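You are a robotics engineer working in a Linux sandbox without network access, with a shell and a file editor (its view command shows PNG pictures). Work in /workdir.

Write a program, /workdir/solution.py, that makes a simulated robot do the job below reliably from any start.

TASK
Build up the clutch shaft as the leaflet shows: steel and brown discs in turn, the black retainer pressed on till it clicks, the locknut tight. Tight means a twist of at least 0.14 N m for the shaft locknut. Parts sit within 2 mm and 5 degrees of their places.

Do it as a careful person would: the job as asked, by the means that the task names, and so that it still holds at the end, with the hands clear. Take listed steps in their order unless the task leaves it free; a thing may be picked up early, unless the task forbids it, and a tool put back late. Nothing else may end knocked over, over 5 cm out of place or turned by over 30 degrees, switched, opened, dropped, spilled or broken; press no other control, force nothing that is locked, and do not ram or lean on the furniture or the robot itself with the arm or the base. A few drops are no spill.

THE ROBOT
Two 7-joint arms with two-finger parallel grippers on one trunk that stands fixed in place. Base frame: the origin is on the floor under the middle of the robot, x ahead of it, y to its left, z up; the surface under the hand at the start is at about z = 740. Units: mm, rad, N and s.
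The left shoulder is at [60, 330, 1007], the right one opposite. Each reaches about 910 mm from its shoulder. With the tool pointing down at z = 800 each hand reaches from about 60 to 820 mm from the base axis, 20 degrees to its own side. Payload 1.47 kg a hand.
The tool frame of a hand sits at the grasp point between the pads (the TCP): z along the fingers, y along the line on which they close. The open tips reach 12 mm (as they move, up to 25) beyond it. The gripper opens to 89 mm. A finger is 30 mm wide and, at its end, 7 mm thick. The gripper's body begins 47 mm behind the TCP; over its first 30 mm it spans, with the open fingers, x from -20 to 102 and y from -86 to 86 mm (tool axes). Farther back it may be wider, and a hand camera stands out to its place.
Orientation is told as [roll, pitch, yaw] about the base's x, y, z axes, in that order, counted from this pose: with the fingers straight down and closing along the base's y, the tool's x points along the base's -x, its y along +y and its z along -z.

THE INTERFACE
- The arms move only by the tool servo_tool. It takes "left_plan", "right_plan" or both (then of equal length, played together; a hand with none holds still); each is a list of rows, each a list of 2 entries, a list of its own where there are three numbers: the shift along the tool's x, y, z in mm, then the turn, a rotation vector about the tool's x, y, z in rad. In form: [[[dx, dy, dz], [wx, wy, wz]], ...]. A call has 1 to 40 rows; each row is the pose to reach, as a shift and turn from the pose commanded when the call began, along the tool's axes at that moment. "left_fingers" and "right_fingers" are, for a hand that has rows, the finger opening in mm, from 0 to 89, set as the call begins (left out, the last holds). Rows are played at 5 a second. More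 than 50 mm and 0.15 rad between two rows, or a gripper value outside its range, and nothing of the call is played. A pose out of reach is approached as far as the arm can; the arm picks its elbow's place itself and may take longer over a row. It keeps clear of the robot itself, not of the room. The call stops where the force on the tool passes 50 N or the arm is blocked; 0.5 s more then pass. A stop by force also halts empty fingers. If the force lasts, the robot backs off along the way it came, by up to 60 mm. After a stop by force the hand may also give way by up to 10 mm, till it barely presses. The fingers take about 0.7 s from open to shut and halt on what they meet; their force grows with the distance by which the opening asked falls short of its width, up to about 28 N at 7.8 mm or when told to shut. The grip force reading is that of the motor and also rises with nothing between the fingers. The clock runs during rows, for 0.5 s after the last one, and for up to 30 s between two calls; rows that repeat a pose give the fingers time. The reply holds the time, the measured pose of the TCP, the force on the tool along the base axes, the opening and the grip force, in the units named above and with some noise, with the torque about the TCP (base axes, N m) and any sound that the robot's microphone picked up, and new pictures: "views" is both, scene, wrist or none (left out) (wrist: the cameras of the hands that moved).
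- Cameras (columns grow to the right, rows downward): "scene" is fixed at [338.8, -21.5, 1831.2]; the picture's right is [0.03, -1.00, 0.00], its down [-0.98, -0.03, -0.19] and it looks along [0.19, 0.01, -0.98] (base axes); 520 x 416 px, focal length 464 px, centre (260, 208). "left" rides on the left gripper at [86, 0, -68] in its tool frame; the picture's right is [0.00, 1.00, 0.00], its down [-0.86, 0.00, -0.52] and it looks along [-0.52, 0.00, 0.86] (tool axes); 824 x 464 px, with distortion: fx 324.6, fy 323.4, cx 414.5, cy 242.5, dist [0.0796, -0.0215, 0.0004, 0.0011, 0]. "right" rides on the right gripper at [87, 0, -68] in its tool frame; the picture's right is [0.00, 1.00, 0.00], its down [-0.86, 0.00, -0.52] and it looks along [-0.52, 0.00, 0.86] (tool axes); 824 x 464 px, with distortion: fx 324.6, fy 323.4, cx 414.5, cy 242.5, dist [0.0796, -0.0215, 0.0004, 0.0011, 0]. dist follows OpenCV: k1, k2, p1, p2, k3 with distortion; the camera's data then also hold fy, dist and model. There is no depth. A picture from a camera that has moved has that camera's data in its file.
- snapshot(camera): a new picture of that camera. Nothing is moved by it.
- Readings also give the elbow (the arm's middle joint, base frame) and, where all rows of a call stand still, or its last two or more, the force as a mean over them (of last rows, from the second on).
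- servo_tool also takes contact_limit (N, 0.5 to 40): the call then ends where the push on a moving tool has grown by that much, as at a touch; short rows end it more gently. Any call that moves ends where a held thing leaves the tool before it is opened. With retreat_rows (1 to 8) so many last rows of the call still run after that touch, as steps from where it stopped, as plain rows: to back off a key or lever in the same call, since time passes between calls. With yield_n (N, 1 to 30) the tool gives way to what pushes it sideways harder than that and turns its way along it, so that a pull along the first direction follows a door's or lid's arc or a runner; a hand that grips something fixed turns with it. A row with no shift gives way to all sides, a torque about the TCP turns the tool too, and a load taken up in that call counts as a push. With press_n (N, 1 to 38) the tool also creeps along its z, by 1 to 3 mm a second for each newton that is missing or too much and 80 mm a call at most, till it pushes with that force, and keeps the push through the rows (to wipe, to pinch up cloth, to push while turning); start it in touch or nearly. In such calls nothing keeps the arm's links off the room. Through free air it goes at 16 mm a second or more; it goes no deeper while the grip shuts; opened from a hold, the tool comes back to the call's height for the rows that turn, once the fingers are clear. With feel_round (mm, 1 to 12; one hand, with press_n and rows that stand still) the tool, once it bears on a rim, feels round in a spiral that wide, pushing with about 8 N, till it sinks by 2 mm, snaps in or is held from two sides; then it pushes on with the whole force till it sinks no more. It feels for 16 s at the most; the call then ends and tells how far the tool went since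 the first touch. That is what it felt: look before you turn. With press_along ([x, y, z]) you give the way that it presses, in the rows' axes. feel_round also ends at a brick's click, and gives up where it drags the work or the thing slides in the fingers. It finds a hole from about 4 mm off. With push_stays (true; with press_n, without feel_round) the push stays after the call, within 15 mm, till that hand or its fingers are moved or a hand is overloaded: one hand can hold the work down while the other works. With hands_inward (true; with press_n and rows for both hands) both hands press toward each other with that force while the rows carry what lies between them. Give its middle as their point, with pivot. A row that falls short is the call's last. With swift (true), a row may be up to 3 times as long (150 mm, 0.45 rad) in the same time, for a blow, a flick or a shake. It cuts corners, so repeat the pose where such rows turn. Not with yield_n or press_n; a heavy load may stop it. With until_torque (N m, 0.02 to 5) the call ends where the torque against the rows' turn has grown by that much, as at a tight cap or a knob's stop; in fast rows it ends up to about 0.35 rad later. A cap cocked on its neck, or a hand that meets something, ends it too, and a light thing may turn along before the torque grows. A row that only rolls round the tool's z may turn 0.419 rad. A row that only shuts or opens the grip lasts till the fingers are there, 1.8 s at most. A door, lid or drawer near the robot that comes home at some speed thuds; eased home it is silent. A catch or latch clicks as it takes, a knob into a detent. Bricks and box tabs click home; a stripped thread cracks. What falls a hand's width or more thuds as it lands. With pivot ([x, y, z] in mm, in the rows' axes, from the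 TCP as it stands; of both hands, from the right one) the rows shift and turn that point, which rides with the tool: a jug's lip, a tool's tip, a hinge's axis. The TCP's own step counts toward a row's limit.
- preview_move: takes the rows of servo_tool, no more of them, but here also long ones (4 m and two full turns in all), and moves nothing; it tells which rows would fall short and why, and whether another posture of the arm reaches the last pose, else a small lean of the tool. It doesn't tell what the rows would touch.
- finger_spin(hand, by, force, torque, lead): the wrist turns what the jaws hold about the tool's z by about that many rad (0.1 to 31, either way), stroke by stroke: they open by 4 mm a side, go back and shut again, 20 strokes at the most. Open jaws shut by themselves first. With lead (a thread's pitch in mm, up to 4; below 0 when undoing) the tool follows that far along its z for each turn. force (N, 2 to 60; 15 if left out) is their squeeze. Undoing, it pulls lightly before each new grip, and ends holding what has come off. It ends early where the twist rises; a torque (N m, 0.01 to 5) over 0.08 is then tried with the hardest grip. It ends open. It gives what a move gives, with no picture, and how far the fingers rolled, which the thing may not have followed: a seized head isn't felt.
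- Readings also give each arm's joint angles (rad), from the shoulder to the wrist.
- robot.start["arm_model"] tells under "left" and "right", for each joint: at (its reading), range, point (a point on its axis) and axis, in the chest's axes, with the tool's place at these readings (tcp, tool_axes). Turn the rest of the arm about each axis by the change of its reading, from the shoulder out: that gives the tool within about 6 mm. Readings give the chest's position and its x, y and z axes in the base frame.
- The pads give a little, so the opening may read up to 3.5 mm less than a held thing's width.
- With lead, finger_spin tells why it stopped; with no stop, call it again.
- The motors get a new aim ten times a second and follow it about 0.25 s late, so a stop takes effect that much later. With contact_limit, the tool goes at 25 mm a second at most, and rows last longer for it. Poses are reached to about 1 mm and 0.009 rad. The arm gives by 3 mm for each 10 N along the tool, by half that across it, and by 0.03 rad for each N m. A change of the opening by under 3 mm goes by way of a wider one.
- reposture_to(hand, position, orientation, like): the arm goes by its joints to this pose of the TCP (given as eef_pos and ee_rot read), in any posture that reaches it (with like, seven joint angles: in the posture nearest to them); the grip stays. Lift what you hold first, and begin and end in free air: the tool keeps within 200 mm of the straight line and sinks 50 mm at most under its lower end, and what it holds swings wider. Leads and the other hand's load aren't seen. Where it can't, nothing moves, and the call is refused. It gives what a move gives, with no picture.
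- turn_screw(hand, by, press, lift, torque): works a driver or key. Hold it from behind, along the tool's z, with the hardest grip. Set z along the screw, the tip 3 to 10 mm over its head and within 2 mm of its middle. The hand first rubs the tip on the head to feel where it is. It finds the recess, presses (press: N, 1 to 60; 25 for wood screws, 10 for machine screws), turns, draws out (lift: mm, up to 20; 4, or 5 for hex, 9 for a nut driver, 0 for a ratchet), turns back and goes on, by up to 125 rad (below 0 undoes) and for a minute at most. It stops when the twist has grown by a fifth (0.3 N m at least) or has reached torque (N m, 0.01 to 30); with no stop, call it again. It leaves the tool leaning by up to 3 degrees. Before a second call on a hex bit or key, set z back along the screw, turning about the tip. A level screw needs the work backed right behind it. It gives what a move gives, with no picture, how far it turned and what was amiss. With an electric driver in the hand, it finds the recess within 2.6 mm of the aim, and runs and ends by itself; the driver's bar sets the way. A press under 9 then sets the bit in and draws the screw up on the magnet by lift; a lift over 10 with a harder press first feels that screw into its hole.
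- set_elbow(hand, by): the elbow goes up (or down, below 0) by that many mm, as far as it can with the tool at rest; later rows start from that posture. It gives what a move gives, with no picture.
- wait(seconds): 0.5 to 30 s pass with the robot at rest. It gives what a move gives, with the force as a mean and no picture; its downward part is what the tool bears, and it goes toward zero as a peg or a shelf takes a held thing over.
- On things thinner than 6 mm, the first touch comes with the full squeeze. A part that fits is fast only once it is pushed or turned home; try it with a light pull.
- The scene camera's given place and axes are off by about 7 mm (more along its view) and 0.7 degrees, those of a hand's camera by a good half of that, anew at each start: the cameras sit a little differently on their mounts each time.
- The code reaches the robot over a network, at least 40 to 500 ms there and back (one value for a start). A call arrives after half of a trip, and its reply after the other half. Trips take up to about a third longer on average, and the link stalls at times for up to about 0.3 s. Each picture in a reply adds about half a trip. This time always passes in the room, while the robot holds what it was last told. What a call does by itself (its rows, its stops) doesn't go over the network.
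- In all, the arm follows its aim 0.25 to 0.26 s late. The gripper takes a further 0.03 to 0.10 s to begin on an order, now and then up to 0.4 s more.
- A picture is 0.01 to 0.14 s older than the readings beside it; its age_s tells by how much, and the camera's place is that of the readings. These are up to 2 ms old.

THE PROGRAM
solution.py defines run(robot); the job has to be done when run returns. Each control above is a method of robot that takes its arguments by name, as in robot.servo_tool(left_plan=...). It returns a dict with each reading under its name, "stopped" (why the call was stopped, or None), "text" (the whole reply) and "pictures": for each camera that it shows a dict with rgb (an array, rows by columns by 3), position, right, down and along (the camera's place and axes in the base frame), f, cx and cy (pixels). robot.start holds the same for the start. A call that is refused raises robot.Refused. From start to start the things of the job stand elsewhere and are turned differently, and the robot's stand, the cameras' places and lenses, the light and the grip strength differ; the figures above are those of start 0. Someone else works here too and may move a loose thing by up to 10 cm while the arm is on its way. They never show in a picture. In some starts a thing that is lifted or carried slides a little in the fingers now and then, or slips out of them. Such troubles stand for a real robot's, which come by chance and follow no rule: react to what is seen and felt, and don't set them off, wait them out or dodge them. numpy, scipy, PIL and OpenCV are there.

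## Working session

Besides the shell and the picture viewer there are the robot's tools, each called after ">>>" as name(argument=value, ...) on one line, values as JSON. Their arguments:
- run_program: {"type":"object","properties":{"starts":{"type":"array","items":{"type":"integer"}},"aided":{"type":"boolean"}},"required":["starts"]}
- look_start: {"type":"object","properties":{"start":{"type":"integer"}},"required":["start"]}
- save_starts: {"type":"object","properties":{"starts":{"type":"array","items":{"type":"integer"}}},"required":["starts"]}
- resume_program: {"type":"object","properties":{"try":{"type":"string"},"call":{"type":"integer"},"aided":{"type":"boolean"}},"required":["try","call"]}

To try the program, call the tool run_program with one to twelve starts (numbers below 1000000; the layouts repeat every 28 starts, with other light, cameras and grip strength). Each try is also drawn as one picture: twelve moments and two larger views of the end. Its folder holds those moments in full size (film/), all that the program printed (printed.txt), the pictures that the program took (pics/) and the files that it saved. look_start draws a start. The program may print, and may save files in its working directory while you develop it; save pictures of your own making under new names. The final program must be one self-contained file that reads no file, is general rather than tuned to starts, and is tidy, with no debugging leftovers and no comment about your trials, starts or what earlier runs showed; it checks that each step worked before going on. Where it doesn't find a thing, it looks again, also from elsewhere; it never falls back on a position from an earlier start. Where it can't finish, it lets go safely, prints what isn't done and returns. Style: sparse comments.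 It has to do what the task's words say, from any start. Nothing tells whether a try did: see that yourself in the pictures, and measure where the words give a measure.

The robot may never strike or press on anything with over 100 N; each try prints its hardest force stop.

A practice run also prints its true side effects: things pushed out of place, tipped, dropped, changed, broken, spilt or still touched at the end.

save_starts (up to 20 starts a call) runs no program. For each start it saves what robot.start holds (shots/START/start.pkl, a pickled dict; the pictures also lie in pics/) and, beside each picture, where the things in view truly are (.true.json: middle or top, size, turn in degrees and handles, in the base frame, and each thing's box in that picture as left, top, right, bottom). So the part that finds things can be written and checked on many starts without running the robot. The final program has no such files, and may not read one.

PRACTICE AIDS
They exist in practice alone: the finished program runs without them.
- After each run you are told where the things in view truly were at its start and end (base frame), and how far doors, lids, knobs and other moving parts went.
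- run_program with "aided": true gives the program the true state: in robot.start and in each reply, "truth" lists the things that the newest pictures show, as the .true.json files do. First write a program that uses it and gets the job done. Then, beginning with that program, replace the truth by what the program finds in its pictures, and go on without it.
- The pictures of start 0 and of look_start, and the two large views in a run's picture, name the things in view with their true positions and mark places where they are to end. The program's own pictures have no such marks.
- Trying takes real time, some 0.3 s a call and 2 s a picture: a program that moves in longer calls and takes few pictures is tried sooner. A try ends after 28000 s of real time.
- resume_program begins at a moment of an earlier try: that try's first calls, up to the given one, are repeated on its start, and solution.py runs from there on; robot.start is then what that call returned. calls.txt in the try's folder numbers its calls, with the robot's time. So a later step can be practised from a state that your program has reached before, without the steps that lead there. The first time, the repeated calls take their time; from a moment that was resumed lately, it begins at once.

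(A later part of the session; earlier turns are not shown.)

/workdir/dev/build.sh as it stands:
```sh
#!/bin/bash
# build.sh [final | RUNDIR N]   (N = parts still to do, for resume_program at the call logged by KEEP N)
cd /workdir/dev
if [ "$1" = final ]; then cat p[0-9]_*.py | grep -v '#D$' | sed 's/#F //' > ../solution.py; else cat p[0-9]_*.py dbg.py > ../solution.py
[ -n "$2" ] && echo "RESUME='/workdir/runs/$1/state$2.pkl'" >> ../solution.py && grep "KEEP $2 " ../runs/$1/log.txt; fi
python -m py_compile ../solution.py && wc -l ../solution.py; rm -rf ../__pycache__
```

```bash
cd /workdir/dev; cat p1_motion.py; cat dbg.py; cat dig.sh f.sh x_one.py
```

```text
"""Builds up the clutch shaft. Units: mm, rad, N. Poses are 4 x 4 matrices in the base frame."""
from collections import namedtuple
from contextlib import suppress
from functools import cache, cached_property
from itertools import combinations, product

import cv2
import numpy as np
from scipy.optimize import least_squares, linear_sum_assignment
from scipy.spatial.transform import Rotation

PI = np.pi
UP = np.array([0.0, 0.0, 1.0])
TOOL_DOWN = np.diag([-1.0, 1.0, -1.0])
SIDE = {"left": 1, "right": -1}
LEVELS = TABLE_Z, BOARD_Z, PEG_Z = 740.0, 752.0, 761.0
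WRIST = 247.0


class Trouble(Exception):
    """A step that cannot be finished."""


class Mishap(Exception):
    """An attempt that went wrong and can be made again."""


# ---------------------------------------------------------------- geometry

def unit(v):
    v = np.asarray(v, float)
    return v / np.maximum(np.linalg.norm(v, axis=-1, keepdims=True), 1e-9)


def turn(vector):
    return cv2.Rodrigues(np.array(vector, float))[0]


def turn_vector(R):
    return Rotation.from_matrix(R).as_rotvec()


def about_z(angle):
    return turn([0, 0, angle])


def frame(p=(0, 0, 0), R=np.eye(3)):
    T = np.eye(4)
    T[:3, :3], T[:3, 3] = R, p
    return T


def inverse(T):
    return frame(-T[:3, :3].T @ T[:3, 3], T[:3, :3].T)


def apply(T, points):
    return np.asarray(points, float) @ T[:3, :3].T + T[:3, 3]


def shifted(T, by):
    return frame(T[:3, 3] + by, T[:3, :3])


def distance(A, B):
    return np.linalg.norm(A[:3, 3] - B[:3, 3])


def angle_between(a, b):
    return np.arccos(np.clip(unit(a) @ unit(b), -1, 1))


def swing(a, b):
    """The shortest turn vector that takes direction a to b."""
    axis = np.cross(a, b)
    return (unit(axis) if np.linalg.norm(axis) > 1e-8 else np.array([1.0, 0, 0])) * angle_between(a, b)


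def wrap(angle, period=2 * PI):
    return (angle + period / 2) % period - period / 2


def heading(T):
    flat = turn(-swing(UP, T[:3, 2])) @ T[:3, :3]
    return np.arctan2(flat[1, 0], flat[0, 0])


def tool_pose(p, yaw=0.0, lean=0.0):
    """Fingers down, turned by yaw, the tips leaning away from the hand camera."""
    return frame(p, about_z(yaw) @ turn([0, -lean, 0]) @ TOOL_DOWN)


def tip_reach(opening):
    """How far the finger tips stand beyond the TCP."""
    return np.sqrt(55.0 ** 2 - ((opening - 18.6) / 2) ** 2) - 29.8


# ---------------------------------------------------------------- arms

class Arm:
    def __init__(self, robot, name):
        self.robot, self.name, self.side = robot, name, SIDE[name]
        self.reading = robot.start
        self.shoulder = np.array(robot.start["chest position"]) + robot.start["arm_model"][name]["point"][0]
        self.mount_error, self.camera_offset, self.pictures, self.grey = np.zeros(6), np.zeros(3), 0, 0.0
        self.heard = ""
        self.resync()

    def read(self, key):
        return self.reading[f"{self.name}_{key}"]

    @property
    def opening(self):
        return self.read("grip_width")

    @property
    def twist(self):
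        return abs(self.read("joint angles")[2])

    @property
    def force(self):
        return np.array(self.reading.get(f"{self.name}_mean force", self.read("contact_force")))

    def measured(self):
        return frame(self.read("eef_pos"), Rotation.from_euler("xyz", self.read("ee_rot")).as_matrix() @ TOOL_DOWN)

    def resync(self):
        self.aim, self.samples = self.measured(), 1

    def call(self, control, **arguments):
        try:
            self.reading = getattr(self.robot, control)(**arguments)
        except self.robot.Refused as refusal:
            raise Mishap(f"a move was refused ({refusal})") from None
        self.heard += str(self.reading.get("heard", ""))
        return self.reading

    def bearing(self, p):
        return np.arctan2(*(np.asarray(p)[:2] - self.shoulder[:2])[::-1])

    def split(self, T, near=PI):
        """Lean, yaw and roll of a tool pose. The roll runs from one end of the last joint (0) to the other (2 pi)."""
        lean = swing(-UP, T[:3, 2])
        flat = turn(-lean) @ T[:3, :3] @ TOOL_DOWN
        bearing = self.bearing(T[:3, 3] - WRIST * T[:3, 2])
        roll = near + wrap(self.side * (np.arctan2(flat[1, 0], flat[0, 0]) - bearing) - near)
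        return lean, bearing + self.side * roll, roll

    def path(self, stops, step=45.0, angle=0.13):
        poses, A, roll = [], self.aim, self.read("joint angles")[6] + PI
        lean_a, yaw_a, roll = self.split(A, roll)
        for B in stops:
            small = np.linalg.norm(turn_vector(A[:3, :3].T @ B[:3, :3])) < 0.2 and distance(A, B) < 100
            lean_b, yaw_b, roll = self.split(B, roll if small else PI)
            swept = np.hypot(np.linalg.norm(lean_b - lean_a), yaw_b - yaw_a)
            count = int(max(1, np.ceil(distance(A, B) / step), np.ceil(swept / angle)))
            for s in np.arange(1, count + 1) / count:
                R = turn(lean_a + s * (lean_b - lean_a)) @ about_z(yaw_a + s * (yaw_b - yaw_a)) @ TOOL_DOWN
                poses.append(frame(A[:3, 3] + s * (B[:3, 3] - A[:3, 3]), R))
            A, lean_a, yaw_a = B, lean_b, yaw_b
        return poses

    def rows(self, poses):
        rows, last = [], np.zeros(3)
        for T in poses:
            step = inverse(self.aim) @ T
            w = turn_vector(step[:3, :3])
            last = min((w, w - 2 * PI * unit(w)), key=lambda v: np.linalg.norm(v - last))
            rows.append([step[:3, 3].tolist(), last.tolist()])
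        return rows

    def slack(self, poses):
        """How much farther the arm could stretch, by the lengths of its links."""
        z = poses[..., :3, 2]
        wrist = poses[..., :3, 3] - WRIST * z - self.shoulder
        along = (wrist * z).sum(-1)
        return 645 - np.hypot(along, np.linalg.norm(wrist - along[..., None] * z, axis=-1) - 76)

    def strain(self, poses):
        """0 for a comfortable pose, more towards the ends of the reach and of the last joint, 100 beyond them."""
        x, z, slack = poses[..., :3, 0], poses[..., :3, 2], self.slack(poses)
        flat = x - (z - UP) * (x[..., 2] / np.minimum(z[..., 2] - 1, -0.01))[..., None]
        wrist = poses[..., :3, 3] - WRIST * z - self.shoulder
        roll = self.side * (np.arctan2(-flat[..., 1], -flat[..., 0]) - np.arctan2(wrist[..., 1], wrist[..., 0]))
        margin = abs(wrap(roll))
        return (np.maximum(0, 25 - slack) / 20 + 1.5 * np.maximum(0, 1.1 - margin) + 0.1 * (wrap(roll) < 0)
                + np.maximum(0, 260 - np.hypot(wrist[..., 0], wrist[..., 1])) / 50 + 100 * ((slack < 3) | (margin < 0.3)))

    def can_follow(self, stops):
        poses = self.path(stops, step=400, angle=0.7)
        try:
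            reply = self.robot.preview_move(**{f"{self.name}_plan": self.rows(poses)})
        except self.robot.Refused:
            return False
        return "fall short" not in reply["text"]

    def move(self, *stops, step=45.0, rest=0, fingers=None, **options):
        """Goes through the stops on straight lines; tells whether it got to the last."""
        poses = self.path(stops or [self.aim], step=step)
        poses += poses[-1:] * rest
        if fingers is not None:
            options[f"{self.name}_fingers"] = float(np.clip(fingers, 0, 89))
        while poses:
            count = min(len(poses), 40)
            if np.linalg.norm(self.rows(poses[:count])[-1][1]) > 2.8:
                count = min(count, 20)
            batch, poses = poses[:count], poses[count:]
            self.call("servo_tool", **{f"{self.name}_plan": self.rows(batch)}, **options)
            if not self.track([self.aim] + batch):
                return False
        return True

    def track(self, poses):
        """Keeps the estimate of the commanded pose, which single readings give only roughly."""
        now, goal = self.measured(), poses[-1]
        if self.reading["stopped"]:
            line = np.concatenate([np.linspace(a[:3, 3], b[:3, 3], 40) for a, b in zip(poses, poses[1:])])
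            gaps = np.linalg.norm(line - now[:3, 3], axis=1)
            if gaps.min() < 2.5 and np.allclose(poses[0][:3, :3], goal[:3, :3], atol=0.02):
                self.aim = frame(line[gaps.argmin()], goal[:3, :3])
            else:
                self.resync()
            return False
        error = turn_vector(now[:3, :3] @ goal[:3, :3].T)
        free = np.linalg.norm(self.force) < 3.5
        if free and (distance(now, goal) > 4 or np.linalg.norm(error) > 0.04):
            self.resync()
            return False
        self.aim = goal
        if free:
            self.samples = min(self.samples + 1, 7)
            self.aim = frame(goal[:3, 3] + (now[:3, 3] - goal[:3, 3]) / self.samples,
                             turn(error / self.samples) @ goal[:3, :3])
        return True

    def nudge(self, goal, within=(0.3, 0.3, 2)):
        """A fine move. The joints stick and then jump, so it can take several tries."""
        R = goal[:3, :3] @ self.measured()[:3, :3].T @ self.aim[:3, :3]
        for attempt in range(6):
            error = (goal - self.measured())[:3, 3]
            if np.linalg.norm(error / within) < 1 and (attempt or np.allclose(R, self.aim[:3, :3], atol=0.008)):
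                return
            self.move(frame(self.aim[:3, 3] + 0.7 * error, R), rest=1)

    def reposture(self, T):
        """Goes to a pose by the joints, ending with the elbow straight above the line of the arm."""
        joints = self.read("joint angles")
        like = [-self.side * self.bearing(T[:3, 3] - WRIST * T[:3, 2]), 0, 0, joints[3], 0, joints[5], self.split(T)[2] - PI]
        try:
            self.call("reposture_to", hand=self.name, position=T[:3, 3].tolist(), like=[float(q) for q in like],
                      orientation=Rotation.from_matrix(T[:3, :3] @ TOOL_DOWN).as_euler("xyz").tolist())
        except Mishap:
            return False
        self.resync()
        return True

    def grip(self, opening):
        self.move(rest=3, fingers=opening)

    def look(self):
        """A picture, placed so that it agrees with the arm's own readings."""
        picture = self.robot.snapshot(camera=self.name)["pictures"][self.name]
        self.pictures += 1
        gap = np.subtract(self.read("eef_pos"), View(picture, 0, self.mount_error).tool[:3, 3])
        self.camera_offset += (gap - self.camera_offset) / min(self.pictures, 4)
        return View(picture, self.opening, self.mount_error, self.camera_offset, self.grey)


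import pickle as _pk, time as _tm, traceback as _tb
_LOG=open('log.txt','w')
def log(*a): print(*a,file=_LOG,flush=True)
class _Spy:
    def __init__(s,r):
        s.__dict__.update(r=r,shots=[],last=r.start,tag='',n=0)
    def __getattr__(s,k):
        f=getattr(s.r,k)
        if k in('start','Refused'): return f
        def g(**a):
            s.__dict__['n']+=1
            try: r=f(**a)
            except s.r.Refused as e:
                log('      REFUSED',k,e); raise
            if 'time_s' in r: s.__dict__['last']=r
            L=s.last
            if k=='preview_move':
                if 'short' in r['text']: log(f'      #{s.n} preview',r['text'][:170].replace('\n',' '))
            elif k!='snapshot':
                h=a.get('hand') or ('left' if 'left_plan' in a else 'right')
                extra=' | '.join(l for l in r['text'].split('\n') if not l.startswith(('left','right','chest','time'))).split('; the commanded')[0].replace('the force on the tool changed by as much as was asked','touch')
                log(f"      #{s.n} {L['time_s']:.0f}s",h[0],k[:5],L[h+'_eef_pos'],L[h+'_ee_rot'],'F',L[h+'_contact_force'],'w',L[h+'_grip_width'],L[h+'_grasp_force'],'q',np.array(L[h+'_joint angles'])[[0,1,2,4,6]],extra)
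            for c,p in r.get('pictures',{}).items():
                q=dict(p); q['rgb']=cv2.imencode('.png',p['rgb'])[1]
                s.shots.append(dict(cam=c,pic=q,n=s.n,tag=s.tag,truth=r.get('truth'),read={x:y for x,y in L.items() if x not in('pictures','truth','text')}))
                log(f'      #{s.n} pic {len(s.shots)-1} {c}')
            return r
        return g
    def save(s): _pk.dump(s.shots,open('shots.pkl','wb'))


np.set_printoptions(precision=2,suppress=True,linewidth=200)
_S=[]
def spy(r):
    _S.append(_Spy(r)); return _S[0]
_KEY={'piston':'piston','spring':'return spring','retainer':'retainer','hub':'hub','steel disc':'steel disc','brown disc':'brown','backing disc':'backing','washer':'washer','pinion':'pinion','bearing':'bearing','locknut':'locknut','basket':'basket'}
def compare(shape,T,tag,match):
    out=f"  {tag} {shape.name} {T[:3,3]} tilt {np.degrees(angle_between(T[:3,2],UP)):.0f} yaw {np.degrees(heading(T)):.0f} m {match:.2f}"
    for shot in _S[0].shots[::-1][:18]:
        c=[t for t in shot['truth'] or [] if _KEY[shape.name] in t['name'] and 'size' in t]
        if c:
            t=min(c,key=lambda t:np.linalg.norm(t['centre']-T[:3,3]))
            if np.linalg.norm(t['centre']-T[:3,3])<40 or len(c)==1 and 'disc' not in shape.name:
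                out+=f" | err {T[:3,3]-t['centre']} true tilt {t.get('tilt')}"+(f" dyaw {np.degrees(wrap(heading(T)-np.radians(t['yaw']),2*PI/shape.order)):.1f}" if shape.order else ''); break
    log(out)
_D=[]
def dump(tag,name,pose,basket,hub,arm):
    _D.append(dict(tag=tag,name=name,pose=pose.copy(),basket=basket.copy(),hub=hub,i=len(_S[0].shots)-1,mount=arm.mount_error,offset=arm.camera_offset.copy(),grey=arm.grey))
    _pk.dump(_D,open('dump.pkl','wb'))
_ARM=('mount_error','camera_offset','pictures','grey','aim','samples')
def keep(job):
    log('KEEP',len(job.todo),'call',_S[0].n)
    _pk.dump(dict(todo=len(job.todo),basket=job.basket,hub=job.hub,ground=cv2.imencode('.png',((job.ground.heights-700)*50).astype(np.uint16))[1],arm=job.arm.name,
      loose=[(p.shape.name,p.pose,p.length) for p in job.loose],arms=[{k:getattr(a,k) for k in _ARM} for a in job.arms]),open(f'state{len(job.todo)}.pkl','wb'))
RESUME=None
def resume(job,robot):
    if not RESUME: return False
    s=_pk.load(open(RESUME,'rb')); job.todo=job.todo[-s['todo']:]; job.basket,job.hub=s['basket'],s['hub']
    job.ground=Terrain(cv2.imdecode(s['ground'],-1).astype(np.float32)/50+700)
    for name,pose,length in s['loose']:
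        p=Sighting([x for x in STACK if x.name==name][0],pose,[]); p.length=length; job.loose.append(p)
    for a,d in zip(job.arms,s['arms']):
        a.__dict__.update(d)
        if a.name==s['arm']: job.arm=a
    return True
#!/bin/bash
# dig.sh RUN... : digest of logs
for r in "$@"; do echo "== $r"; grep -E "STEP|MISHAP|foot|heights|top |rim |misfit|no route|Traceback|REFUSED" /workdir/runs/$r/log.txt | tr '\n' ';' | sed 's/STEP/\n/g; s/  */ /g; s/\[ /[/g; s/ \]/]/g; s/misfit /m/g; s/heights/h/g; s/ disc//g' | cut -c1-${W:-330}; echo; tail -n 2 /workdir/runs/$r/printed.txt | cut -c1-200; done
#!/bin/bash
grep -v " pic \|^   basket\|hover" | sed 's/q \[[^]]*\]//; s/  */ /g; s/servo //; s/stopped in row/row/; s/(.* hand)//; s/, /,/g' | cut -c1-${1:-170}

def run(robot):
    robot=spy(robot); job=Job(robot); resume(job,robot)
    try:
        for _ in range(COUNT):
            keep(job); job.fit(job.todo[0]); job.todo.pop(0)
    except Exception: log(_tb.format_exc()); print(_tb.format_exc()[-600:])
    robot.save()
```

```bash
cd /workdir/dev; cat p6_plan.py p5_search.py
```

```text
# ---------------------------------------------------------------- obstacles

def hand_points(opening):
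    """Points on the fingers and on the body of a gripper, in its tool frame."""
    half, tip = opening / 2, tip_reach(opening)
    section = [(0, 0), (4, 0), (7.6, 0), (0, 10), (7.6, 10), (14, 11), (0, 22), (14, 26), (20, 38), (30, 52)]
    fingers = [(x, side * (half + y), tip - back) for x in (-15, -7.5, 0, 7.5, 15) for side in (-1, 1)
               for y, back in section]
    wide = max(56, half + 42)
    body = [(x, y, z) for z in (-47, -77) for x in (-20, -7, 7, 20) for y in np.linspace(-wide, wide, 11)]
    body += [(x, y, z) for z in (-47, -77, -105) for x in (38, 54, 70, 86, 102) for y in np.linspace(-42, 42, 7)]
    body += [(x, y, -back) for back, radius in ((105, 46), (140, 46), (180, 60), (220, 80), (260, 80))
             for x, y in circle(radius, 12)]
    return np.array(fingers), np.array(body)


class Terrain:
    """The height of whatever stands on the table."""

    CORNER, PITCH = np.array([100.0, -900.0]), 2.0

    def __init__(self, heights=None):
        self.heights = np.full((560, 900), TABLE_Z, np.float32) if heights is None else heights.copy()

    def add(self, points, top=None):
        """A convex body; top is its height, or gives it for each place."""
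        cells = (points[:, :2] - self.CORNER) / self.PITCH
        mask = np.zeros(self.heights.shape, np.uint8)
        cv2.fillConvexPoly(mask, cv2.convexHull(np.round(cells[:, ::-1]).astype(np.int32)), 1)
        cells = np.nonzero(mask)
        top = top(np.stack(cells, 1) * self.PITCH + self.CORNER) if callable(top) else top or points[:, 2].max()
        self.heights[cells] = np.maximum(self.heights[cells], top)

    def add_round(self, place, radius, top):
        self.add(place[:2] + circle(radius, 24), top)

    @cached_property
    def grown(self):
        return [cv2.dilate(self.heights, cv2.getStructuringElement(cv2.MORPH_ELLIPSE, (n, n))) for n in (3, 9)]

    def under(self, points, heights):
        cells = np.round((points[..., :2] - self.CORNER) / self.PITCH).astype(int)
        return heights[np.clip(cells[..., 0], 0, len(heights) - 1), np.clip(cells[..., 1], 0, heights.shape[1] - 1)]

    def above(self, poses, points, wide=True):
        points = points @ poses[:, :3, :3].swapaxes(1, 2) + poses[:, None, :3, 3]
        return (points[..., 2] - self.under(points, self.grown[wide])).min(1)

    def sunk(self, points):
        """The share of the points that are inside the terrain."""
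        return (points[:, 2] < self.under(points, self.heights) - 4).mean()

    def clearance(self, poses, opening, load=None):
        points = np.concatenate(hand_points(opening) + (() if load is None else (load,)))
        return self.above(np.asarray(poses), points)

    def free_spots(self, near, radius):
        """Level places around a point, with room for the fingers."""
        spots = near + grid(np.arange(-180, 200, 20.0), np.arange(-320, 321, 20.0)).reshape(-1, 3)
        spots[:, 2] = self.under(spots, self.heights)
        inner, outer = (self.under(spots[:, None, :2] + np.concatenate([circle(k * r, 24) for k in (0.3, 0.55, 0.8, 1)]),
                                   self.grown[0]) - spots[:, 2:] for r in (radius + 20, radius + 45))
        return spots[(abs(inner).max(1) < 1) & (outer.max(1) < 1) & np.isin(spots[:, 2], (TABLE_Z, BOARD_Z))]


def find_leaflet(cloud, views, board):
    """The pose of the leaflet, which leans back behind the board."""
    local = apply(inverse(board), cloud)
    points = cloud[(local[:, 0] > 150) & (abs(local[:, 1]) < 330) & (local[:, 2] > 25)]
    if len(points) < 30:
        return None
    trios = points[np.random.default_rng(0).integers(len(points), size=(300, 3))]
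    normals = unit(np.cross(trios[:, 1] - trios[:, 0], trios[:, 2] - trios[:, 0]))
    near = (abs(normals @ points.T - (normals * trios[:, 0]).sum(1)[:, None]) < 3) & normals.any(1)[:, None]
    points = points[near[near.sum(1).argmax()]]
    middle = points.mean(0)
    normal = np.linalg.svd(points - middle, full_matrices=False)[2][2]
    normal *= np.sign(normal[2])
    across = unit(np.cross(UP, normal))
    uphill = np.cross(normal, across)
    middle += across * np.percentile((points - middle) @ across, [1, 99]).mean()
    middle += uphill * ((TABLE_Z - middle[2]) / uphill[2] + LEAFLET_SIZE[1])
    T = frame(middle, np.c_[across, uphill, normal])
    shifts = np.arange(-60, 61, 2.0)[:, None] * across
    poses = np.array([shifted(T, shift) for shift in shifts])
    return poses[support(LEAFLET, LEAFLET.edges, poses, views, 1.5)[0].argmax()]


def clutter_in(cloud, board, parts):
    """Points on other things beside the board."""
    local = apply(inverse(board), cloud)
    points = cloud[(abs(local[:, 1]) > 385) & (abs(local[:, 1]) < 560) & (local[:, 2] > 0) & (local[:, 2] < 200)]
    for part in parts:
        points = points[np.linalg.norm((points - part.place)[:, :2], axis=1) > part.shape.radius + 25]
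    return points[(np.linalg.norm(points[:, None] - points, axis=2) < 20).sum(1) > 4]


def fixed_terrain(board, basket, leaflet, clutter):
    terrain = Terrain()
    terrain.add(apply(board, BOARD.edges[:, :3]), BOARD_Z)
    for side in (-1, 1):
        terrain.add(apply(board, [(x, side * y, 0) for x in (-600, 600) for y in (520, 1100)]), TABLE_Z + 165)
    terrain.add(apply(board, [(x, y, 0) for x in (390, 800) for y in (-900, 900)]), TABLE_Z + 330)
    if leaflet is None:
        terrain.add(apply(board, [(x, y, 0) for x in (160, 400) for y in (-240, 240)]), TABLE_Z + 270)
    else:
        corners = apply(leaflet, [(x, y, 0) for x, y in product(*((-half - 4, half + 4) for half in LEAFLET_SIZE))])
        terrain.add(corners, lambda xy: leaflet[2, 3] + 4 - (xy - leaflet[:2, 3]) @ leaflet[:2, 2] / leaflet[2, 2])
    for point in clutter:
        terrain.add_round(point, 14, point[2] + 8)
    terrain.add(apply(basket, np.c_[SQUARE * 70 / 55, np.zeros(4)]), BOARD_Z + 12)
    for _, radius, _, high in BASKET.rings[1:]:
        terrain.add_round(basket[:3, 3], radius + 1, BOARD_Z + BASKET.height / 2 + high)
    return terrain


# ---------------------------------------------------------------- ways to hold a part

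class Hold:
    """The pads bear on a band of the part's side. tips: where they end, above the part's foot, when it is fitted."""

    def __init__(self, width, low, high, tips=None, ways=24, offset=0.0, lean=0.14, aside=(0,)):
        self.width, self.low, self.high, self.tips = width, low, high, tips
        self.angles = offset + 2 * PI * np.arange(ways) / ways
        self.lean, self.aside = lean, aside


HOLDS = {
    PISTON: [Hold(22.4, 10.7, 21.6, 12.4, lean=0.08), Hold(55.6, 0, 10.7)],
    SPRING: [Hold(29.6, 0, 14, 8, lean=0.08)],
    RETAINER: [Hold(29.8, 0, 8, 2.4, lean=0.08)],
    HUB: [Hold(37.6, 0, 29, 21, ways=6), Hold(40.6, 0, 29, ways=6, offset=PI / 6)],
    STEEL: [Hold(68.4, 0, 3, -1.4, ways=4, lean=0.36, aside=(0, -7, 7)), Hold(55.6, 0, 3, ways=4, offset=PI / 4)],
    BROWN: [Hold(55.2, 0, 3, -1.4, lean=0.36, aside=(0, -5, 5, -9, 9))],
    BACKING: [Hold(68.4, 0, 8, 2.5, ways=4, lean=0.36, aside=(0, -7, 7)), Hold(55.6, 0, 8, ways=4, offset=PI / 4)],
    WASHER: [Hold(28, 0, 3, -1.2, lean=0.08)],
    PINION: [Hold(51, 0, 16, 6, lean=0.22)],
    BEARING: [Hold(31.8, 0, 10, 3, lean=0.14)],
    NUT: [Hold(24.4, 4.2, 14, 6.5, ways=6, offset=PI / 6, lean=0), Hold(28, 0, 4.2)],
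}
SET_DOWN_LEANS = (-1.0, 0.25)


def backed(poses, by):
    return poses @ frame([0, 0, -by])


def set_down_lean(shape, in_hand):
    """The lean at which to put a held part down, and how far from upright the part is then."""
    lean = np.arctan2(-in_hand[..., 0, 2], -in_hand[..., 2, 2])
    if shape.reversible:
        lean = wrap(lean - np.mean(SET_DOWN_LEANS), PI) + np.mean(SET_DOWN_LEANS)
    else:
        lean = wrap(lean - np.mean(SET_DOWN_LEANS)) + np.mean(SET_DOWN_LEANS)
    return np.clip(lean, *SET_DOWN_LEANS), abs(lean - np.clip(lean, *SET_DOWN_LEANS))


@cache
def grasps(shape, hold, fitting):
    """Poses of the tool in a part's frame, with their costs: those that can fit it, or all that merely hold it."""
    middle, tip, band = (hold.low + hold.high) / 2, tip_reach(hold.width), hold.high - hold.low
    if fitting:
        leans = [lean for lean in np.arange(-5, 6) * 0.07 if abs(lean) <= hold.lean + 1e-6]
        ways = [(lean, aside, (middle - hold.tips - higher) * np.cos(lean), 0.3 * abs(higher))
                for lean, aside, higher in product(leans, hold.aside, (0, -0.8, -1.6, 0.8, 1.5, 2.3))]
    else:
        ways = list(product(np.radians(np.arange(-180, 180, 7.5)), (0, -4, 4, -8, 8, -10.5, 10.5),
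                            (-4, -1, 1, 2.5, 4, 5.5, 7, 10, 14), [0]))
    lean, aside, deep, cost = np.array(ways).T
    axis = np.c_[-np.sin(lean), 0 * lean, -np.cos(lean)]
    centre = np.c_[aside, 0 * lean, tip - deep]
    line = centre[:, None] + np.linspace(-0.5, 0.5, 15)[:, None] * band * axis[:, None]
    covered = ((abs(line[..., 0]) < 15 - 2 * abs(axis[:, 2:])) & (tip - line[..., 2] >= 2 * abs(axis[:, :1]))).mean(1) * band
    good = covered >= min(0.45 * band, 4.5)
    R = Rotation.from_rotvec(np.outer(lean, [0, -1, 0])).as_matrix() @ TOOL_DOWN
    poses = np.tile(np.eye(4), (len(R), 1, 1))
    poses[:, :3, :3], poses[:, :3, 3] = R, (middle - shape.height / 2) * UP - np.einsum("nij,nj->ni", R, centre)
    points = hand_points(hold.width)[0] @ R.swapaxes(1, 2) + poses[:, None, :3, 3]
    for _, outer, low, high in shape.rings[shape.rings[:, 1] > hold.width / 2 + 1]:
        good &= ~((np.linalg.norm(points[..., :2], axis=2) < outer + 5)
                  & (points[..., 2] > low - 0.8) & (points[..., 2] < high + 0.8)).any(1)
    if fitting:
        cost = cost + 0.3 * np.maximum(0, hold.tips - shape.height / 2 - points[..., 2].min(1))
    else:
        cost = cost + 1.5 * np.maximum(0, 1 - covered / min(band, 9)) + 0.1 * np.maximum(0, 5 - deep)
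        cost = cost + 3 * set_down_lean(shape, np.linalg.inv(poses))[1]
    return (np.concatenate([frame(R=about_z(angle)) @ poses[good] for angle in hold.angles]),
            np.tile((cost + 0.04 * abs(aside))[good], len(hold.angles)))


Plan = namedtuple("Plan", "cost arm hold grasp opening room fitting")


def plan_grasps(arm, part, hold, terrain, seat_cost=None):
    """Grasps that the arm can reach without touching anything; with seat_cost, only those that can fit the part."""
    fitting = seat_cost is not None
    local, cost = grasps(part.shape, hold, fitting)
    poses = part.pose @ local
    cost = cost + np.maximum(arm.strain(poses), arm.strain(backed(poses, 45)))
    cost += 0.8 * np.arccos(np.clip(-poses[:, 2, 2], -1, 1))
    cost += seat_cost(arm, local) if fitting else 2 * abs(poses[:, 2, 1])
    if part.shape.height < 4:
        deep = tip_reach(hold.width) + (local[:, :3, 2] * local[:, :3, 3]).sum(1)
        cost += 0.5 * np.maximum(0, 2.6 + np.minimum(2, 6 * (np.sin(part.tilt) + abs(local[:, 2, 0]))) - deep)
    keep = np.nonzero((cost < 50) & (poses[:, 2, 2] < -0.3))[0]
    plans = []
    for spare in (14, 8):
        opening = min(89, hold.width + spare)
        tips = np.concatenate([hand_points(width)[0] for width in (hold.width, opening)])
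        room = terrain.above(poses[keep], tips, wide=False)
        some, room = keep[room > 0.5], room[room > 0.5]
        body = np.min([terrain.above(backed(poses[some], by), hand_points(opening)[1]) for by in (0, 45)], axis=0)
        way_in = np.min([terrain.above(backed(poses[some], by), tips, wide=False) for by in (10, 25, 45)], axis=0)
        extra = 0.4 * np.maximum(0, 2.2 - room) + 0.05 * np.maximum(0, 20 - body) + 0.1 * (14 - spare)
        plans += [Plan(cost[k] + more, arm, hold, local[k], opening, below, fitting)
                  for k, more, below, fine in zip(some, extra, room, (body > 4) & (way_in > 2)) if fine]
    return plans


def viewpoints(arm, place, terrain, distances):
    """Poses from which the hand camera sees a place, with the directions towards it and the costs."""
    bearing, poses, costs = arm.bearing(place), [], []
    for roll, lean, row, away in product(np.arange(0.8, 5.6, 0.39), (0, 0.3, 0.6, -0.25), (-0.35, -0.1, 0.2), distances):
        R = about_z(bearing) @ turn([0, -lean, 0]) @ about_z(arm.side * roll) @ TOOL_DOWN
        poses.append(frame(place - R @ apply(View.MOUNT, away * unit([0, row, 1])), R))
        costs.append(away / 100 + 0.5 * abs(lean))
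    poses = np.array(poses)
    rays = (poses @ View.MOUNT)[:, :3, 3] - place
    targets = place + np.c_[circle(18, 6), np.full(6, 6)]
    lines = targets[:, None] + rays[:, None, None] * np.linspace(0.08, 0.7, 16)[:, None]
    costs = np.array(costs) + 3 * (terrain.under(lines, terrain.heights) > lines[..., 2]).any(2).mean(1)
    costs += arm.strain(poses) + 100 * (terrain.clearance(poses, 89) < 30)
    return poses[costs < 50], unit(rays[costs < 50]), costs[costs < 50]


# ---------------------------------------------------------------- finding things

# Colours as the logarithms of red and of blue over green, against the grey of the table.
TINTS = {"grey": (0.02, -0.05), "black": (0.0, 0.0), "wood": (0.19, -0.28), "green": (-0.38, -0.35),
         "brown": (0.37, -0.46), "brass": (0.2, -0.54), "blue": (-0.42, 0.48)}


def table_colour(views):
    colours = np.concatenate([view.colours(6 * np.argwhere(view.clear.T[::6, ::6])) + view.grey for view in views])
    grey = np.array([0.0, 0.0, -0.03])
    for within in (0.16, 0.1):
        grey = np.median(colours[np.linalg.norm(colours[:, 1:] - grey[1:], axis=1) < within], axis=0)
    return grey


def colour_fits(shape, T, views, blockers=()):
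    samples = []
    for view in views:
        points = apply(T, shape.face)
        pixels = view.project(points)
        eye = apply(inverse(T), view.eye)
        seen = ~hidden(shape.face, eye, shape.rings) & (view.sample(view.clear, pixels) > 0) & (abs(unit(eye)[2]) > 0.2)
        for rings, place in blockers:
            seen &= ~hidden(apply(inverse(place), points), apply(inverse(place), view.eye), rings)
        samples.append(view.colours(pixels)[seen])
    samples = np.concatenate(samples)
    if len(samples) < 4:
        return False
    names = np.array(list(TINTS))
    nearest = names[np.linalg.norm(samples[:, None, 1:] - list(TINTS.values()), axis=2).argmin(1)]
    light = np.median(samples[:, 0])
    if shape.tint == "black":
        return np.isin(nearest, ("grey", "black")).mean() > 0.5 and light < -0.3
    if shape.tint == "grey":
        return np.isin(nearest, ("grey", "black")).mean() > 0.5 and light > (-0.5 if shape is STEEL else -0.9)
    return (nearest == shape.tint).mean() > 0.3


def grid(xs, ys, z=0.0):
    return np.stack([*np.meshgrid(xs, ys, indexing="ij"), np.full((len(xs), len(ys)), z)], -1)


def roundness(views, points, inner, outer):
    """For a grid of points: how well the edges between two distances from each run all the way round it."""
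    pitch = points[1, 0, 0] - points[0, 0, 0]
    steps = np.arange(-int(outer / pitch), int(outer / pitch) + 1) * pitch
    x, y = np.meshgrid(steps, steps, indexing="ij")
    radius, angle = np.hypot(x, y), np.arctan2(y, x)
    band = ((radius >= inner) & (radius <= outer)) / np.maximum(radius, 1)
    band /= band.sum()
    total, weights = 0, 0.05
    for view in views:
        pixels = view.project(points)
        field = view.edges(0.8, pixels)
        normal = np.sqrt(field[..., 0] + 1j * field[..., 1])
        slope = [normal.real * step[..., 0] + normal.imag * step[..., 1] for step in np.gradient(pixels, axis=(0, 1))]
        level = (abs(normal) ** 2 * np.exp(2j * np.arctan2(slope[1], slope[0]))).astype(np.complex64)
        seen = cv2.filter2D(view.sample(view.clear, pixels).astype(np.float32), -1, band)
        weight = seen ** 4 * (300 / np.linalg.norm(points - view.eye, axis=2)) ** 3
        total, weights = total + level * weight, weights + weight
    level = (total / weights).astype(np.complex64)
    sectors = []
    for k in range(6):
        kernel = 6 * band * (abs(wrap(angle - k * PI / 3)) < PI / 6)
        sectors.append(cv2.filter2D(level.real.copy(), -1, kernel * np.cos(2 * angle))
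                       + cv2.filter2D(level.imag.copy(), -1, kernel * np.sin(2 * angle)))
    return cv2.GaussianBlur(np.sort(sectors, axis=0)[:4].mean(0), (0, 0), 1)


def round_spots(views, points, inner, outer, count):
    score = np.max([roundness(views, points + lift * UP, inner, outer) for lift in (-8, 6)], axis=0)
    window = np.ones((2 * int(0.6 * outer / (points[1, 0, 0] - points[0, 0, 0])) + 1,) * 2)
    peaks = (score >= cv2.dilate(score, window)) & (score > 0)
    return points[peaks][np.argsort(-score[peaks])][:count]


def views_of(place, radius, views, count=4):
    """The views that show a place best."""
    ring = place + np.c_[circle(radius, 12), np.zeros(12)]
    worth = [view.sample(view.clear, view.project(ring)).mean() ** 2 * (view.eye[2] - place[2]) ** 0.5
             / np.linalg.norm(view.eye - place) ** 1.5 for view in views]
    return [views[k] for k in np.argsort(worth)[::-1][:count] if worth[k] > 0.35 * max(worth)]


def attitudes(most):
    """Ways to lie, about 15 degrees apart, tilted by at most so many degrees."""
    turns = []
    for tilt in np.radians(np.arange(0, most + 1, 15)):
        count = max(1, int(round(22 * np.sin(tilt))))
        turns += [about_z(2 * PI * k / count) @ turn([tilt, 0, 0]) for k in range(count)]
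    return turns


def merit(sighting):
    return (sighting.match / sighting.shape.crispness - 0.15) * np.sqrt(sighting.length)


def best_of(shape, poses, views, shifts, tries, blockers=(), prior=None):
    """Tries all poses with all shifts roughly, and the most promising ones closely."""
    poses = np.array(poses)
    found, expected = support(shape, shape.rough, poses, views, shape.grain, shifts, blockers)
    scores = (found - 0.2 * expected) / np.sqrt(expected + 30)
    starts = []
    for k in np.argsort(-scores.max(1)):
        T = shifted(poses[k], shifts[scores[k].argmax()])
        if all(distance(T, other) > 5 or angle_between(T[:3, 2], other[:3, 2]) > 0.4 for other in starts):
            starts.append(T)
        if len(starts) == tries:
            break
    sightings = [polish(shape, T, views, blockers, prior) for T in starts if colour_fits(shape, T, views, blockers)]
    return max((s for s in sightings if colour_fits(shape, s.pose, views, blockers)), key=merit, default=None)


def search_at(shape, place, views, levels, within=12, most=180, tries=3, blockers=()):
    """The best fit of a shape that rests near a place on one of the levels."""
    turns = attitudes(min(most, 90 if shape.reversible else 180))
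    poses = [frame([*place[:2], level + shape.depth(R)], R) for R in turns for level in levels]
    steps = np.arange(-within, within + 0.1, 2.0)
    shifts = grid(steps, steps).reshape(-1, 3)
    return best_of(shape, poses, views, shifts[np.linalg.norm(shifts, axis=1) <= within + 1], tries, blockers)


def find_basket(views):
    area = grid(np.arange(330, 860, 4.0), np.arange(-480, 480, 4.0), BOARD_Z + 25)
    steps = np.arange(-18, 19, 3.0)
    shifts, sightings = grid(steps, steps).reshape(-1, 3), []
    for spot in round_spots(views, area, 25, 60, 14):
        near = views_of(spot, 70, views, 5)
        poses = np.array([frame([*spot[:2], BOARD_Z + BASKET.height / 2], about_z(angle))
                          for angle in np.radians(np.arange(-45, 45, 5))])
        found, _ = support(BASKET, BASKET.rough, poses, near, 1.4, shifts)
        k, n = np.unravel_index(found.argmax(), found.shape)
        T = snap(BASKET, BASKET.edges, shifted(poses[k], shifts[n]), near, (3, 2, 1.2, 0.8, 0.5))
        sightings.append(Sighting(BASKET, T, near))
    return max(sightings, key=lambda s: s.match, default=None)


def find_board(basket, views):
    """The basket sits in cleats towards the near edge of the board."""
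    T = frame([*apply(basket, [70, 0, 0])[:2], BOARD_Z], about_z(heading(basket)))
    return snap(BOARD, BOARD.edges, T, views, (4, 2, 1), prior=(T, np.eye(3), [2, 2, 0.01, 1e-4, 1e-4, 0.02]))


def overlap(a, b):
    return np.linalg.norm(a.place - b.place) < 0.75 * max(a.shape.radius, b.shape.radius) + 3


def find_parts(wanted, views, area, known, levels=LEVELS, blockers=()):
    """Looks all over an area for the wanted shapes; what is known already is left out."""
    found, wanted = [], list(wanted)
    spots = {large: round_spots(views, area, *((15, 32) if large else (5, 18)), 40) for large in (False, True)}
    for most, enough in ((0, 0.52), (60, 0.48), (180, 0.22)):
        sightings = []
        for shape in dict.fromkeys(wanted):
            for spot in spots[shape.radius > 20]:
                if any(np.linalg.norm((spot - s.place)[:2]) < 0.8 * s.shape.radius + 4 for s in known + found):
                    continue
                near = views_of(spot, shape.radius, views)
                if near and tint_near(shape, spot, near[0]):
                    sightings.append(search_at(shape, spot, near, levels[:2] if most else levels, 12, most,
                                               1 + most // 60, blockers))
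        sightings = [s for s in sightings if s and s.match > enough * s.shape.crispness and rests(s, levels)]
        for sighting in sorted(sightings, key=merit, reverse=True):
            if sighting.shape in wanted and not any(overlap(sighting, other) for other in known + found):
                wanted.remove(sighting.shape)
                found.append(sighting)
    return found


def settled(sighting, views, blockers=()):
    """The fit again, now knowing that the part lies on the table, the board or a peg."""
    shape, T = sighting.shape, sighting.pose
    for _ in range(2):
        flat = np.sin(angle_between(T[:3, 2], UP)) < 0.12
        R = turn(swing(T[:3, 2], UP * np.sign(T[2, 2]))) @ T[:3, :3] if flat else T[:3, :3]
        lowest = T[2, 3] - shape.depth(R)
        level = min(LEVELS if flat and shape in PEGGED else LEVELS[:2], key=lambda z: abs(z - lowest))
        if abs(level - lowest) > 4:
            return sighting
        guess = shifted(frame(T[:3, 3], R), (level - lowest) * UP)
        spread = [5, 5, 0.05, 0.004, 0.004, 0.3] if flat else [5, 5, 0.2, 0.2, 0.2, 0.3]
        T = snap(shape, shape.edges, T, views, (1.2, 0.8, 0.5, 0.4), blockers, (guess, np.eye(3), spread))
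    better = Sighting(shape, T, views, blockers)
    return better if better.match > 0.85 * sighting.match else sighting


def rests(sighting, levels):
    return min(levels) - 5 < sighting.lowest < max(levels) + 6


def tint_near(shape, place, view):
    steps = np.linspace(-1, 1, 25) * (shape.radius + 6)
    colours = view.colours(view.project(place + grid(steps, steps)))
    if shape.tint == "black":
        return (colours[..., 0] < -0.3).mean() > 0.05
    return (np.linalg.norm(colours[..., 1:] - TINTS[shape.tint], axis=-1) < 0.15).mean() > 0.01
```

```bash
cd /workdir; grep -n "KEEP\|STEP\|MISHAP\|found\|close \|plan " runs/024_start6/log.txt | sed -n '/KEEP 6/,$p' | cut -c1-170 | head -50; awk '/#53[0-9] |#54[0-9] /' runs/024_start6/log.txt | dev/f.sh 150 | head -30
```

```text
566:KEEP 6 call 480
567:STEP brown disc 0
573:  close brown disc [ 756.05 -378.31  760.48] tilt 15 yaw -121 m 0.35 | err [ 1.05 11.69 -0.52] true tilt 17 dyaw -28.5
586:  found brown disc [ 755.2  -389.29  761.61] tilt 16 yaw 28 m 0.61 | err [0.2  0.71 0.61] true tilt 17 dyaw -0.3
587:MISHAP the brown disc is not where it was
588:STEP brown disc 1
593:  close brown disc [ 755.92 -389.56  762.51] tilt 16 yaw -32 m 0.70 | err [0.92 0.44 1.51] true tilt 17 dyaw -0.4
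594:  plan right 0.43 True 69.2 [ 0.    0.   -1.   -5.    0.   19.87]
604:MISHAP the brown disc slipped from the fingers
605:STEP brown disc 2
610:  close brown disc [ 753.51 -397.19  761.73] tilt 15 yaw 30 m 0.66 | err [-0.49 -0.19  1.73] true tilt 15 dyaw -0.8
611:  plan right 0.46 True 69.2 [-0.07  0.   -1.    0.    0.   19.87]
620:MISHAP the brown disc was not gripped as meant
621:STEP brown disc 3
636:  found brown disc [ 779.7  -470.95  742.31] tilt 0 yaw 1 m 0.64 | err [-0.3   0.05  1.31] true tilt 0 dyaw 0.0
637:MISHAP the brown disc is not where it was
638:STEP brown disc 4
643:  close brown disc [ 779.57 -471.12  743.06] tilt 0 yaw 121 m 0.73 | err [-0.43 -0.12  2.06] true tilt 0 dyaw 0.4
644:MISHAP the brown disc is out of reach
645:STEP brown disc 5
650:  close brown disc [ 779.64 -471.22  743.22] tilt 0 yaw 1 m 0.74 | err [-0.36 -0.22  2.22] true tilt 0 dyaw 0.4
651:MISHAP the brown disc is out of reach
652:STEP brown disc 6
657:  close brown disc [ 779.42 -471.1   743.3 ] tilt 0 yaw 1 m 0.73 | err [-0.58 -0.1   2.3 ] true tilt 0 dyaw 0.4
658:MISHAP the brown disc is out of reach
659:STEP brown disc 7
664:  close brown disc [ 779.19 -470.81  742.98] tilt 1 yaw 1 m 0.71 | err [-0.81  0.19  1.98] true tilt 0 dyaw 0.3
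665:MISHAP the brown disc is out of reach
666:STEP brown disc 8
671:  close brown disc [ 779.43 -471.14  743.07] tilt 1 yaw -118 m 0.72 | err [-0.57 -0.14  2.07] true tilt 0 dyaw 0.6
672:MISHAP the brown disc is out of reach
673:STEP brown disc 9
678:  close brown disc [ 779.6  -471.34  743.34] tilt 1 yaw 1 m 0.73 | err [-0.4  -0.34  2.34] true tilt 0 dyaw 0.2
679:MISHAP the brown disc is out of reach
680:STEP brown disc 10
685:  close brown disc [ 779.54 -471.14  742.96] tilt 0 yaw 1 m 0.72 | err [-0.46 -0.14  1.96] true tilt 0 dyaw 0.2
686:MISHAP the brown disc is out of reach
687:STEP brown disc 11
692:  close brown disc [ 779.64 -470.98  742.96] tilt 1 yaw 1 m 0.71 | err [-0.36  0.02  1.96] true tilt 0 dyaw -0.0
693:MISHAP the brown disc is out of reach
694:STEP brown disc 12
699:  close brown disc [ 779.85 -471.13  743.23] tilt 0 yaw -59 m 0.72 | err [-0.15 -0.13  2.23] true tilt 0 dyaw -0.1
700:MISHAP the brown disc is out of reach
701:STEP brown disc 13
706:  close brown disc [ 779.77 -471.37  743.3 ] tilt 0 yaw 1 m 0.74 | err [-0.23 -0.37  2.3 ] true tilt 0 dyaw 0.4
707:MISHAP the brown disc is out of reach
708:STEP brown disc 14
713:  close brown disc [ 779.45 -470.84  743.24] tilt 0 yaw 1 m 0.70 | err [-0.55  0.16  2.24] true tilt 0 dyaw -0.2
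714:MISHAP the brown disc is out of reach
715:STEP brown disc 15
 #530 864s r [751.5,-404.9,801.8] [-0.001,0.187,-1.825] F [-0.3,-0.3,0.3] w 68.8 0.1 
 #531 866s r [753.0,-401.0,780.8] [-0.001,0.187,-1.825] F [0.1,0.0,0.4] w 68.8 0.0 
 #532 868s r [754.7,-404.9,788.7] [0.0,0.187,-1.833] F [-1.2,-3.4,9.6] w 2.9 25.3 
 #533 871s r [754.3,-404.8,788.7] [0.003,0.185,-1.835] F [0.1,0.2,0.0] w 68.6 0.0 
 #534 872s r [748.9,-405.4,816.8] [-0.005,0.19,-1.827] F [0.0,0.1,-0.6] w 68.6 0.1 
 #536 875s r [707.3,-411.8,875.0] [0.006,0.0,-2.845] F [-0.3,0.0,0.1] w 88.7 0.1 
 #539 879s r [756.8,-424.3,834.3] [-0.215,0.209,2.243] F [0.0,0.9,0.2] w 88.7 0.1 
 #542 882s r [730.5,-394.6,928.9] [0.002,0.302,3.046] F [-0.2,0.2,0.6] w 88.7 0.1 
 #545 888s r [693.8,-364.5,916.6] [0.279,-0.108,-1.3] F [-0.6,-0.8,0.2] w 88.7 0.0 
 #548 891s r [806.2,-270.0,899.9] [0.445,0.415,-2.272] F [0.2,0.6,-0.2] w 88.7 0.0 
```

```bash
cd /workdir/dev; ./build.sh 024_start6 6; cat x_one.py >> ../solution.py; echo COUNT=1 >> ../solution.py
```

```text
KEEP 6 call 480
1987 ../solution.py
```

>>> resume_program(try="024_start6", call=534, aided=true)

```text
start 6: the program ran to its end; ended at 1376 s after 1177 calls; force stops 0; side effects: none; picture: runs/025_start6/film.png
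truly, at the start (base frame, mm): clutch piston middle [739.0, 333.0, 751.0], turned -94.0 degrees; green return spring middle [502.0, -119.0, 747.0], turned 30.0 degrees; splined hub middle [685.0, -360.0, 766.0], turned 176.0 degrees; lugged steel disc middle [760.0, 35.0, 762.0], turned -90.0 degrees; brown sintered disc middle [760.0, -175.0, 762.0], turned -90.0 degrees; lugged steel disc middle [690.0, 135.0, 762.0], turned -90.0 degrees; brown sintered disc middle [690.0, -275.0, 762.0], turned -90.0 degrees; lugged steel disc middle [760.0, 235.0, 762.0], turned -90.0 degrees; brown sintered disc middle [760.0, -375.0, 762.0], turned -90.0 degrees; thick backing disc middle [783.0, 135.0, 765.0], turned -90.0 degrees; brass thrust washer middle [580.0, -195.0, 762.0], turned -90.0 degrees; clutch pinion middle [636.0, -204.0, 760.0], turned 91.0 degrees; blue sealed bearing middle [648.0, -410.0, 757.0], turned -87.0 degrees; black spring retainer middle [430.0, 94.0, 744.0], turned 44.0 degrees; shaft locknut middle [498.0, -311.0, 747.0], turned -172.0 degrees; clutch basket middle [605.0, -70.0, 811.0], turned -90.0 degrees
truly, at the end (base frame, mm): splined hub middle [606.0, -70.0, 809.0], turned -180.0 degrees; lugged steel disc middle [605.0, -70.0, 806.0], turned -90.0 degrees; brown sintered disc middle [715.0, -484.0, 741.0], turned 86.0 degrees; thick backing disc middle [783.0, 135.0, 765.0], turned -90.0 degrees; brass thrust washer middle [580.0, -195.0, 762.0], turned -90.0 degrees; clutch pinion middle [636.0, -204.0, 760.0], turned 91.0 degrees; blue sealed bearing middle [648.0, -410.0, 757.0], turned -87.0 degrees; shaft locknut middle [498.0, -311.0, 747.0], turned -172.0 degrees; checked cloth middle [723.0, -584.0, 760.0], its own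 corners [[777.0, -626.0, 741.0], [763.0, -514.0, 747.0], [684.0, -452.0, 747.0], [704.0, -668.0, 741.0]], 32% lying open; orange cloth middle [611.0, -598.0, 758.0], its own corners [[595.0, -616.0, 741.0], [550.0, -539.0, 741.0], [630.0, -508.0, 741.0], [651.0, -672.0, 741.0]], 26% lying open; hex key set middle [995.0, -540.0, 754.0], turned 102.0 degrees; teal t-shirt middle [423.0, 652.0, 794.0], its own corners (two of the hem, then the upper outer ends) [[483.0, 659.0, 746.0], [472.0, 685.0, 745.0], [504.0, 653.0, 758.0], [461.0, 748.0, 783.0]], the middle of its top edge [403.0, 702.0, 848.0], 10% lying open; grey laundry tote middle [530.0, 640.0, 782.0], turned 180.0 degrees; red t-shirt middle [640.0, 631.0, 796.0], its own corners (two of the hem, then the upper outer ends) [[701.0, 568.0, 745.0], [694.0, 615.0, 746.0], [643.0, 750.0, 745.0], [736.0, 631.0, 745.0]], the middle of its top edge [634.0, 698.0, 817.0], 12% lying open; clutch kit board middle [675.0, -70.0, 751.0], turned -90.0 degrees; clutch basket middle [605.0, -70.0, 811.0], turned -90.0 degrees
Trying again: the brown disc is not where it was.
Trying again: the brown disc could not be gripped where it lay.
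Trying again: the brown disc was not gripped as meant.
Trying again: the brown disc was not gripped as meant.
Trying again: the brown disc was not gripped as meant.
Trying again: the brown disc could not be gripped where it lay.
Trying again: the brown disc was not gripped as meant.
Trying again: the brown disc was not gripped as meant.
Trying again: the brown disc was not gripped as meant.
Trying again: the brown disc could not be gripped where it lay.
Trying again: the brown disc was not gripped as meant.
Trying again: the brown disc was not gripped as meant.
Trying again: the brown disc was not gripped as meant.
Trying again: the brown disc could not be gripped where it lay.
Trying again: the brown disc could not be gripped where it lay.
Trying again: the brown disc was not gripped as meant.
Trying again: the brown disc was not gripped as meant.
Trying again: the brown disc was not gripped as meant.
Trying again: the brown disc could not be gripped where it lay.
Trying again: the brown disc was not gripped as meant.
Traceback (most recent call last):
  File "solution.py", line 1993, in run
    keep(job); job.fit(job.todo[0]); job.todo.pop(0)
               ~~~~~~~^^^^^^^^^^^^^
  File "solution.py", line 1882, in fit
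    raise Trouble(f"the {step.shape.name} could not be fitted")
<run_path>.Trouble: the brown disc could not be fitted
```

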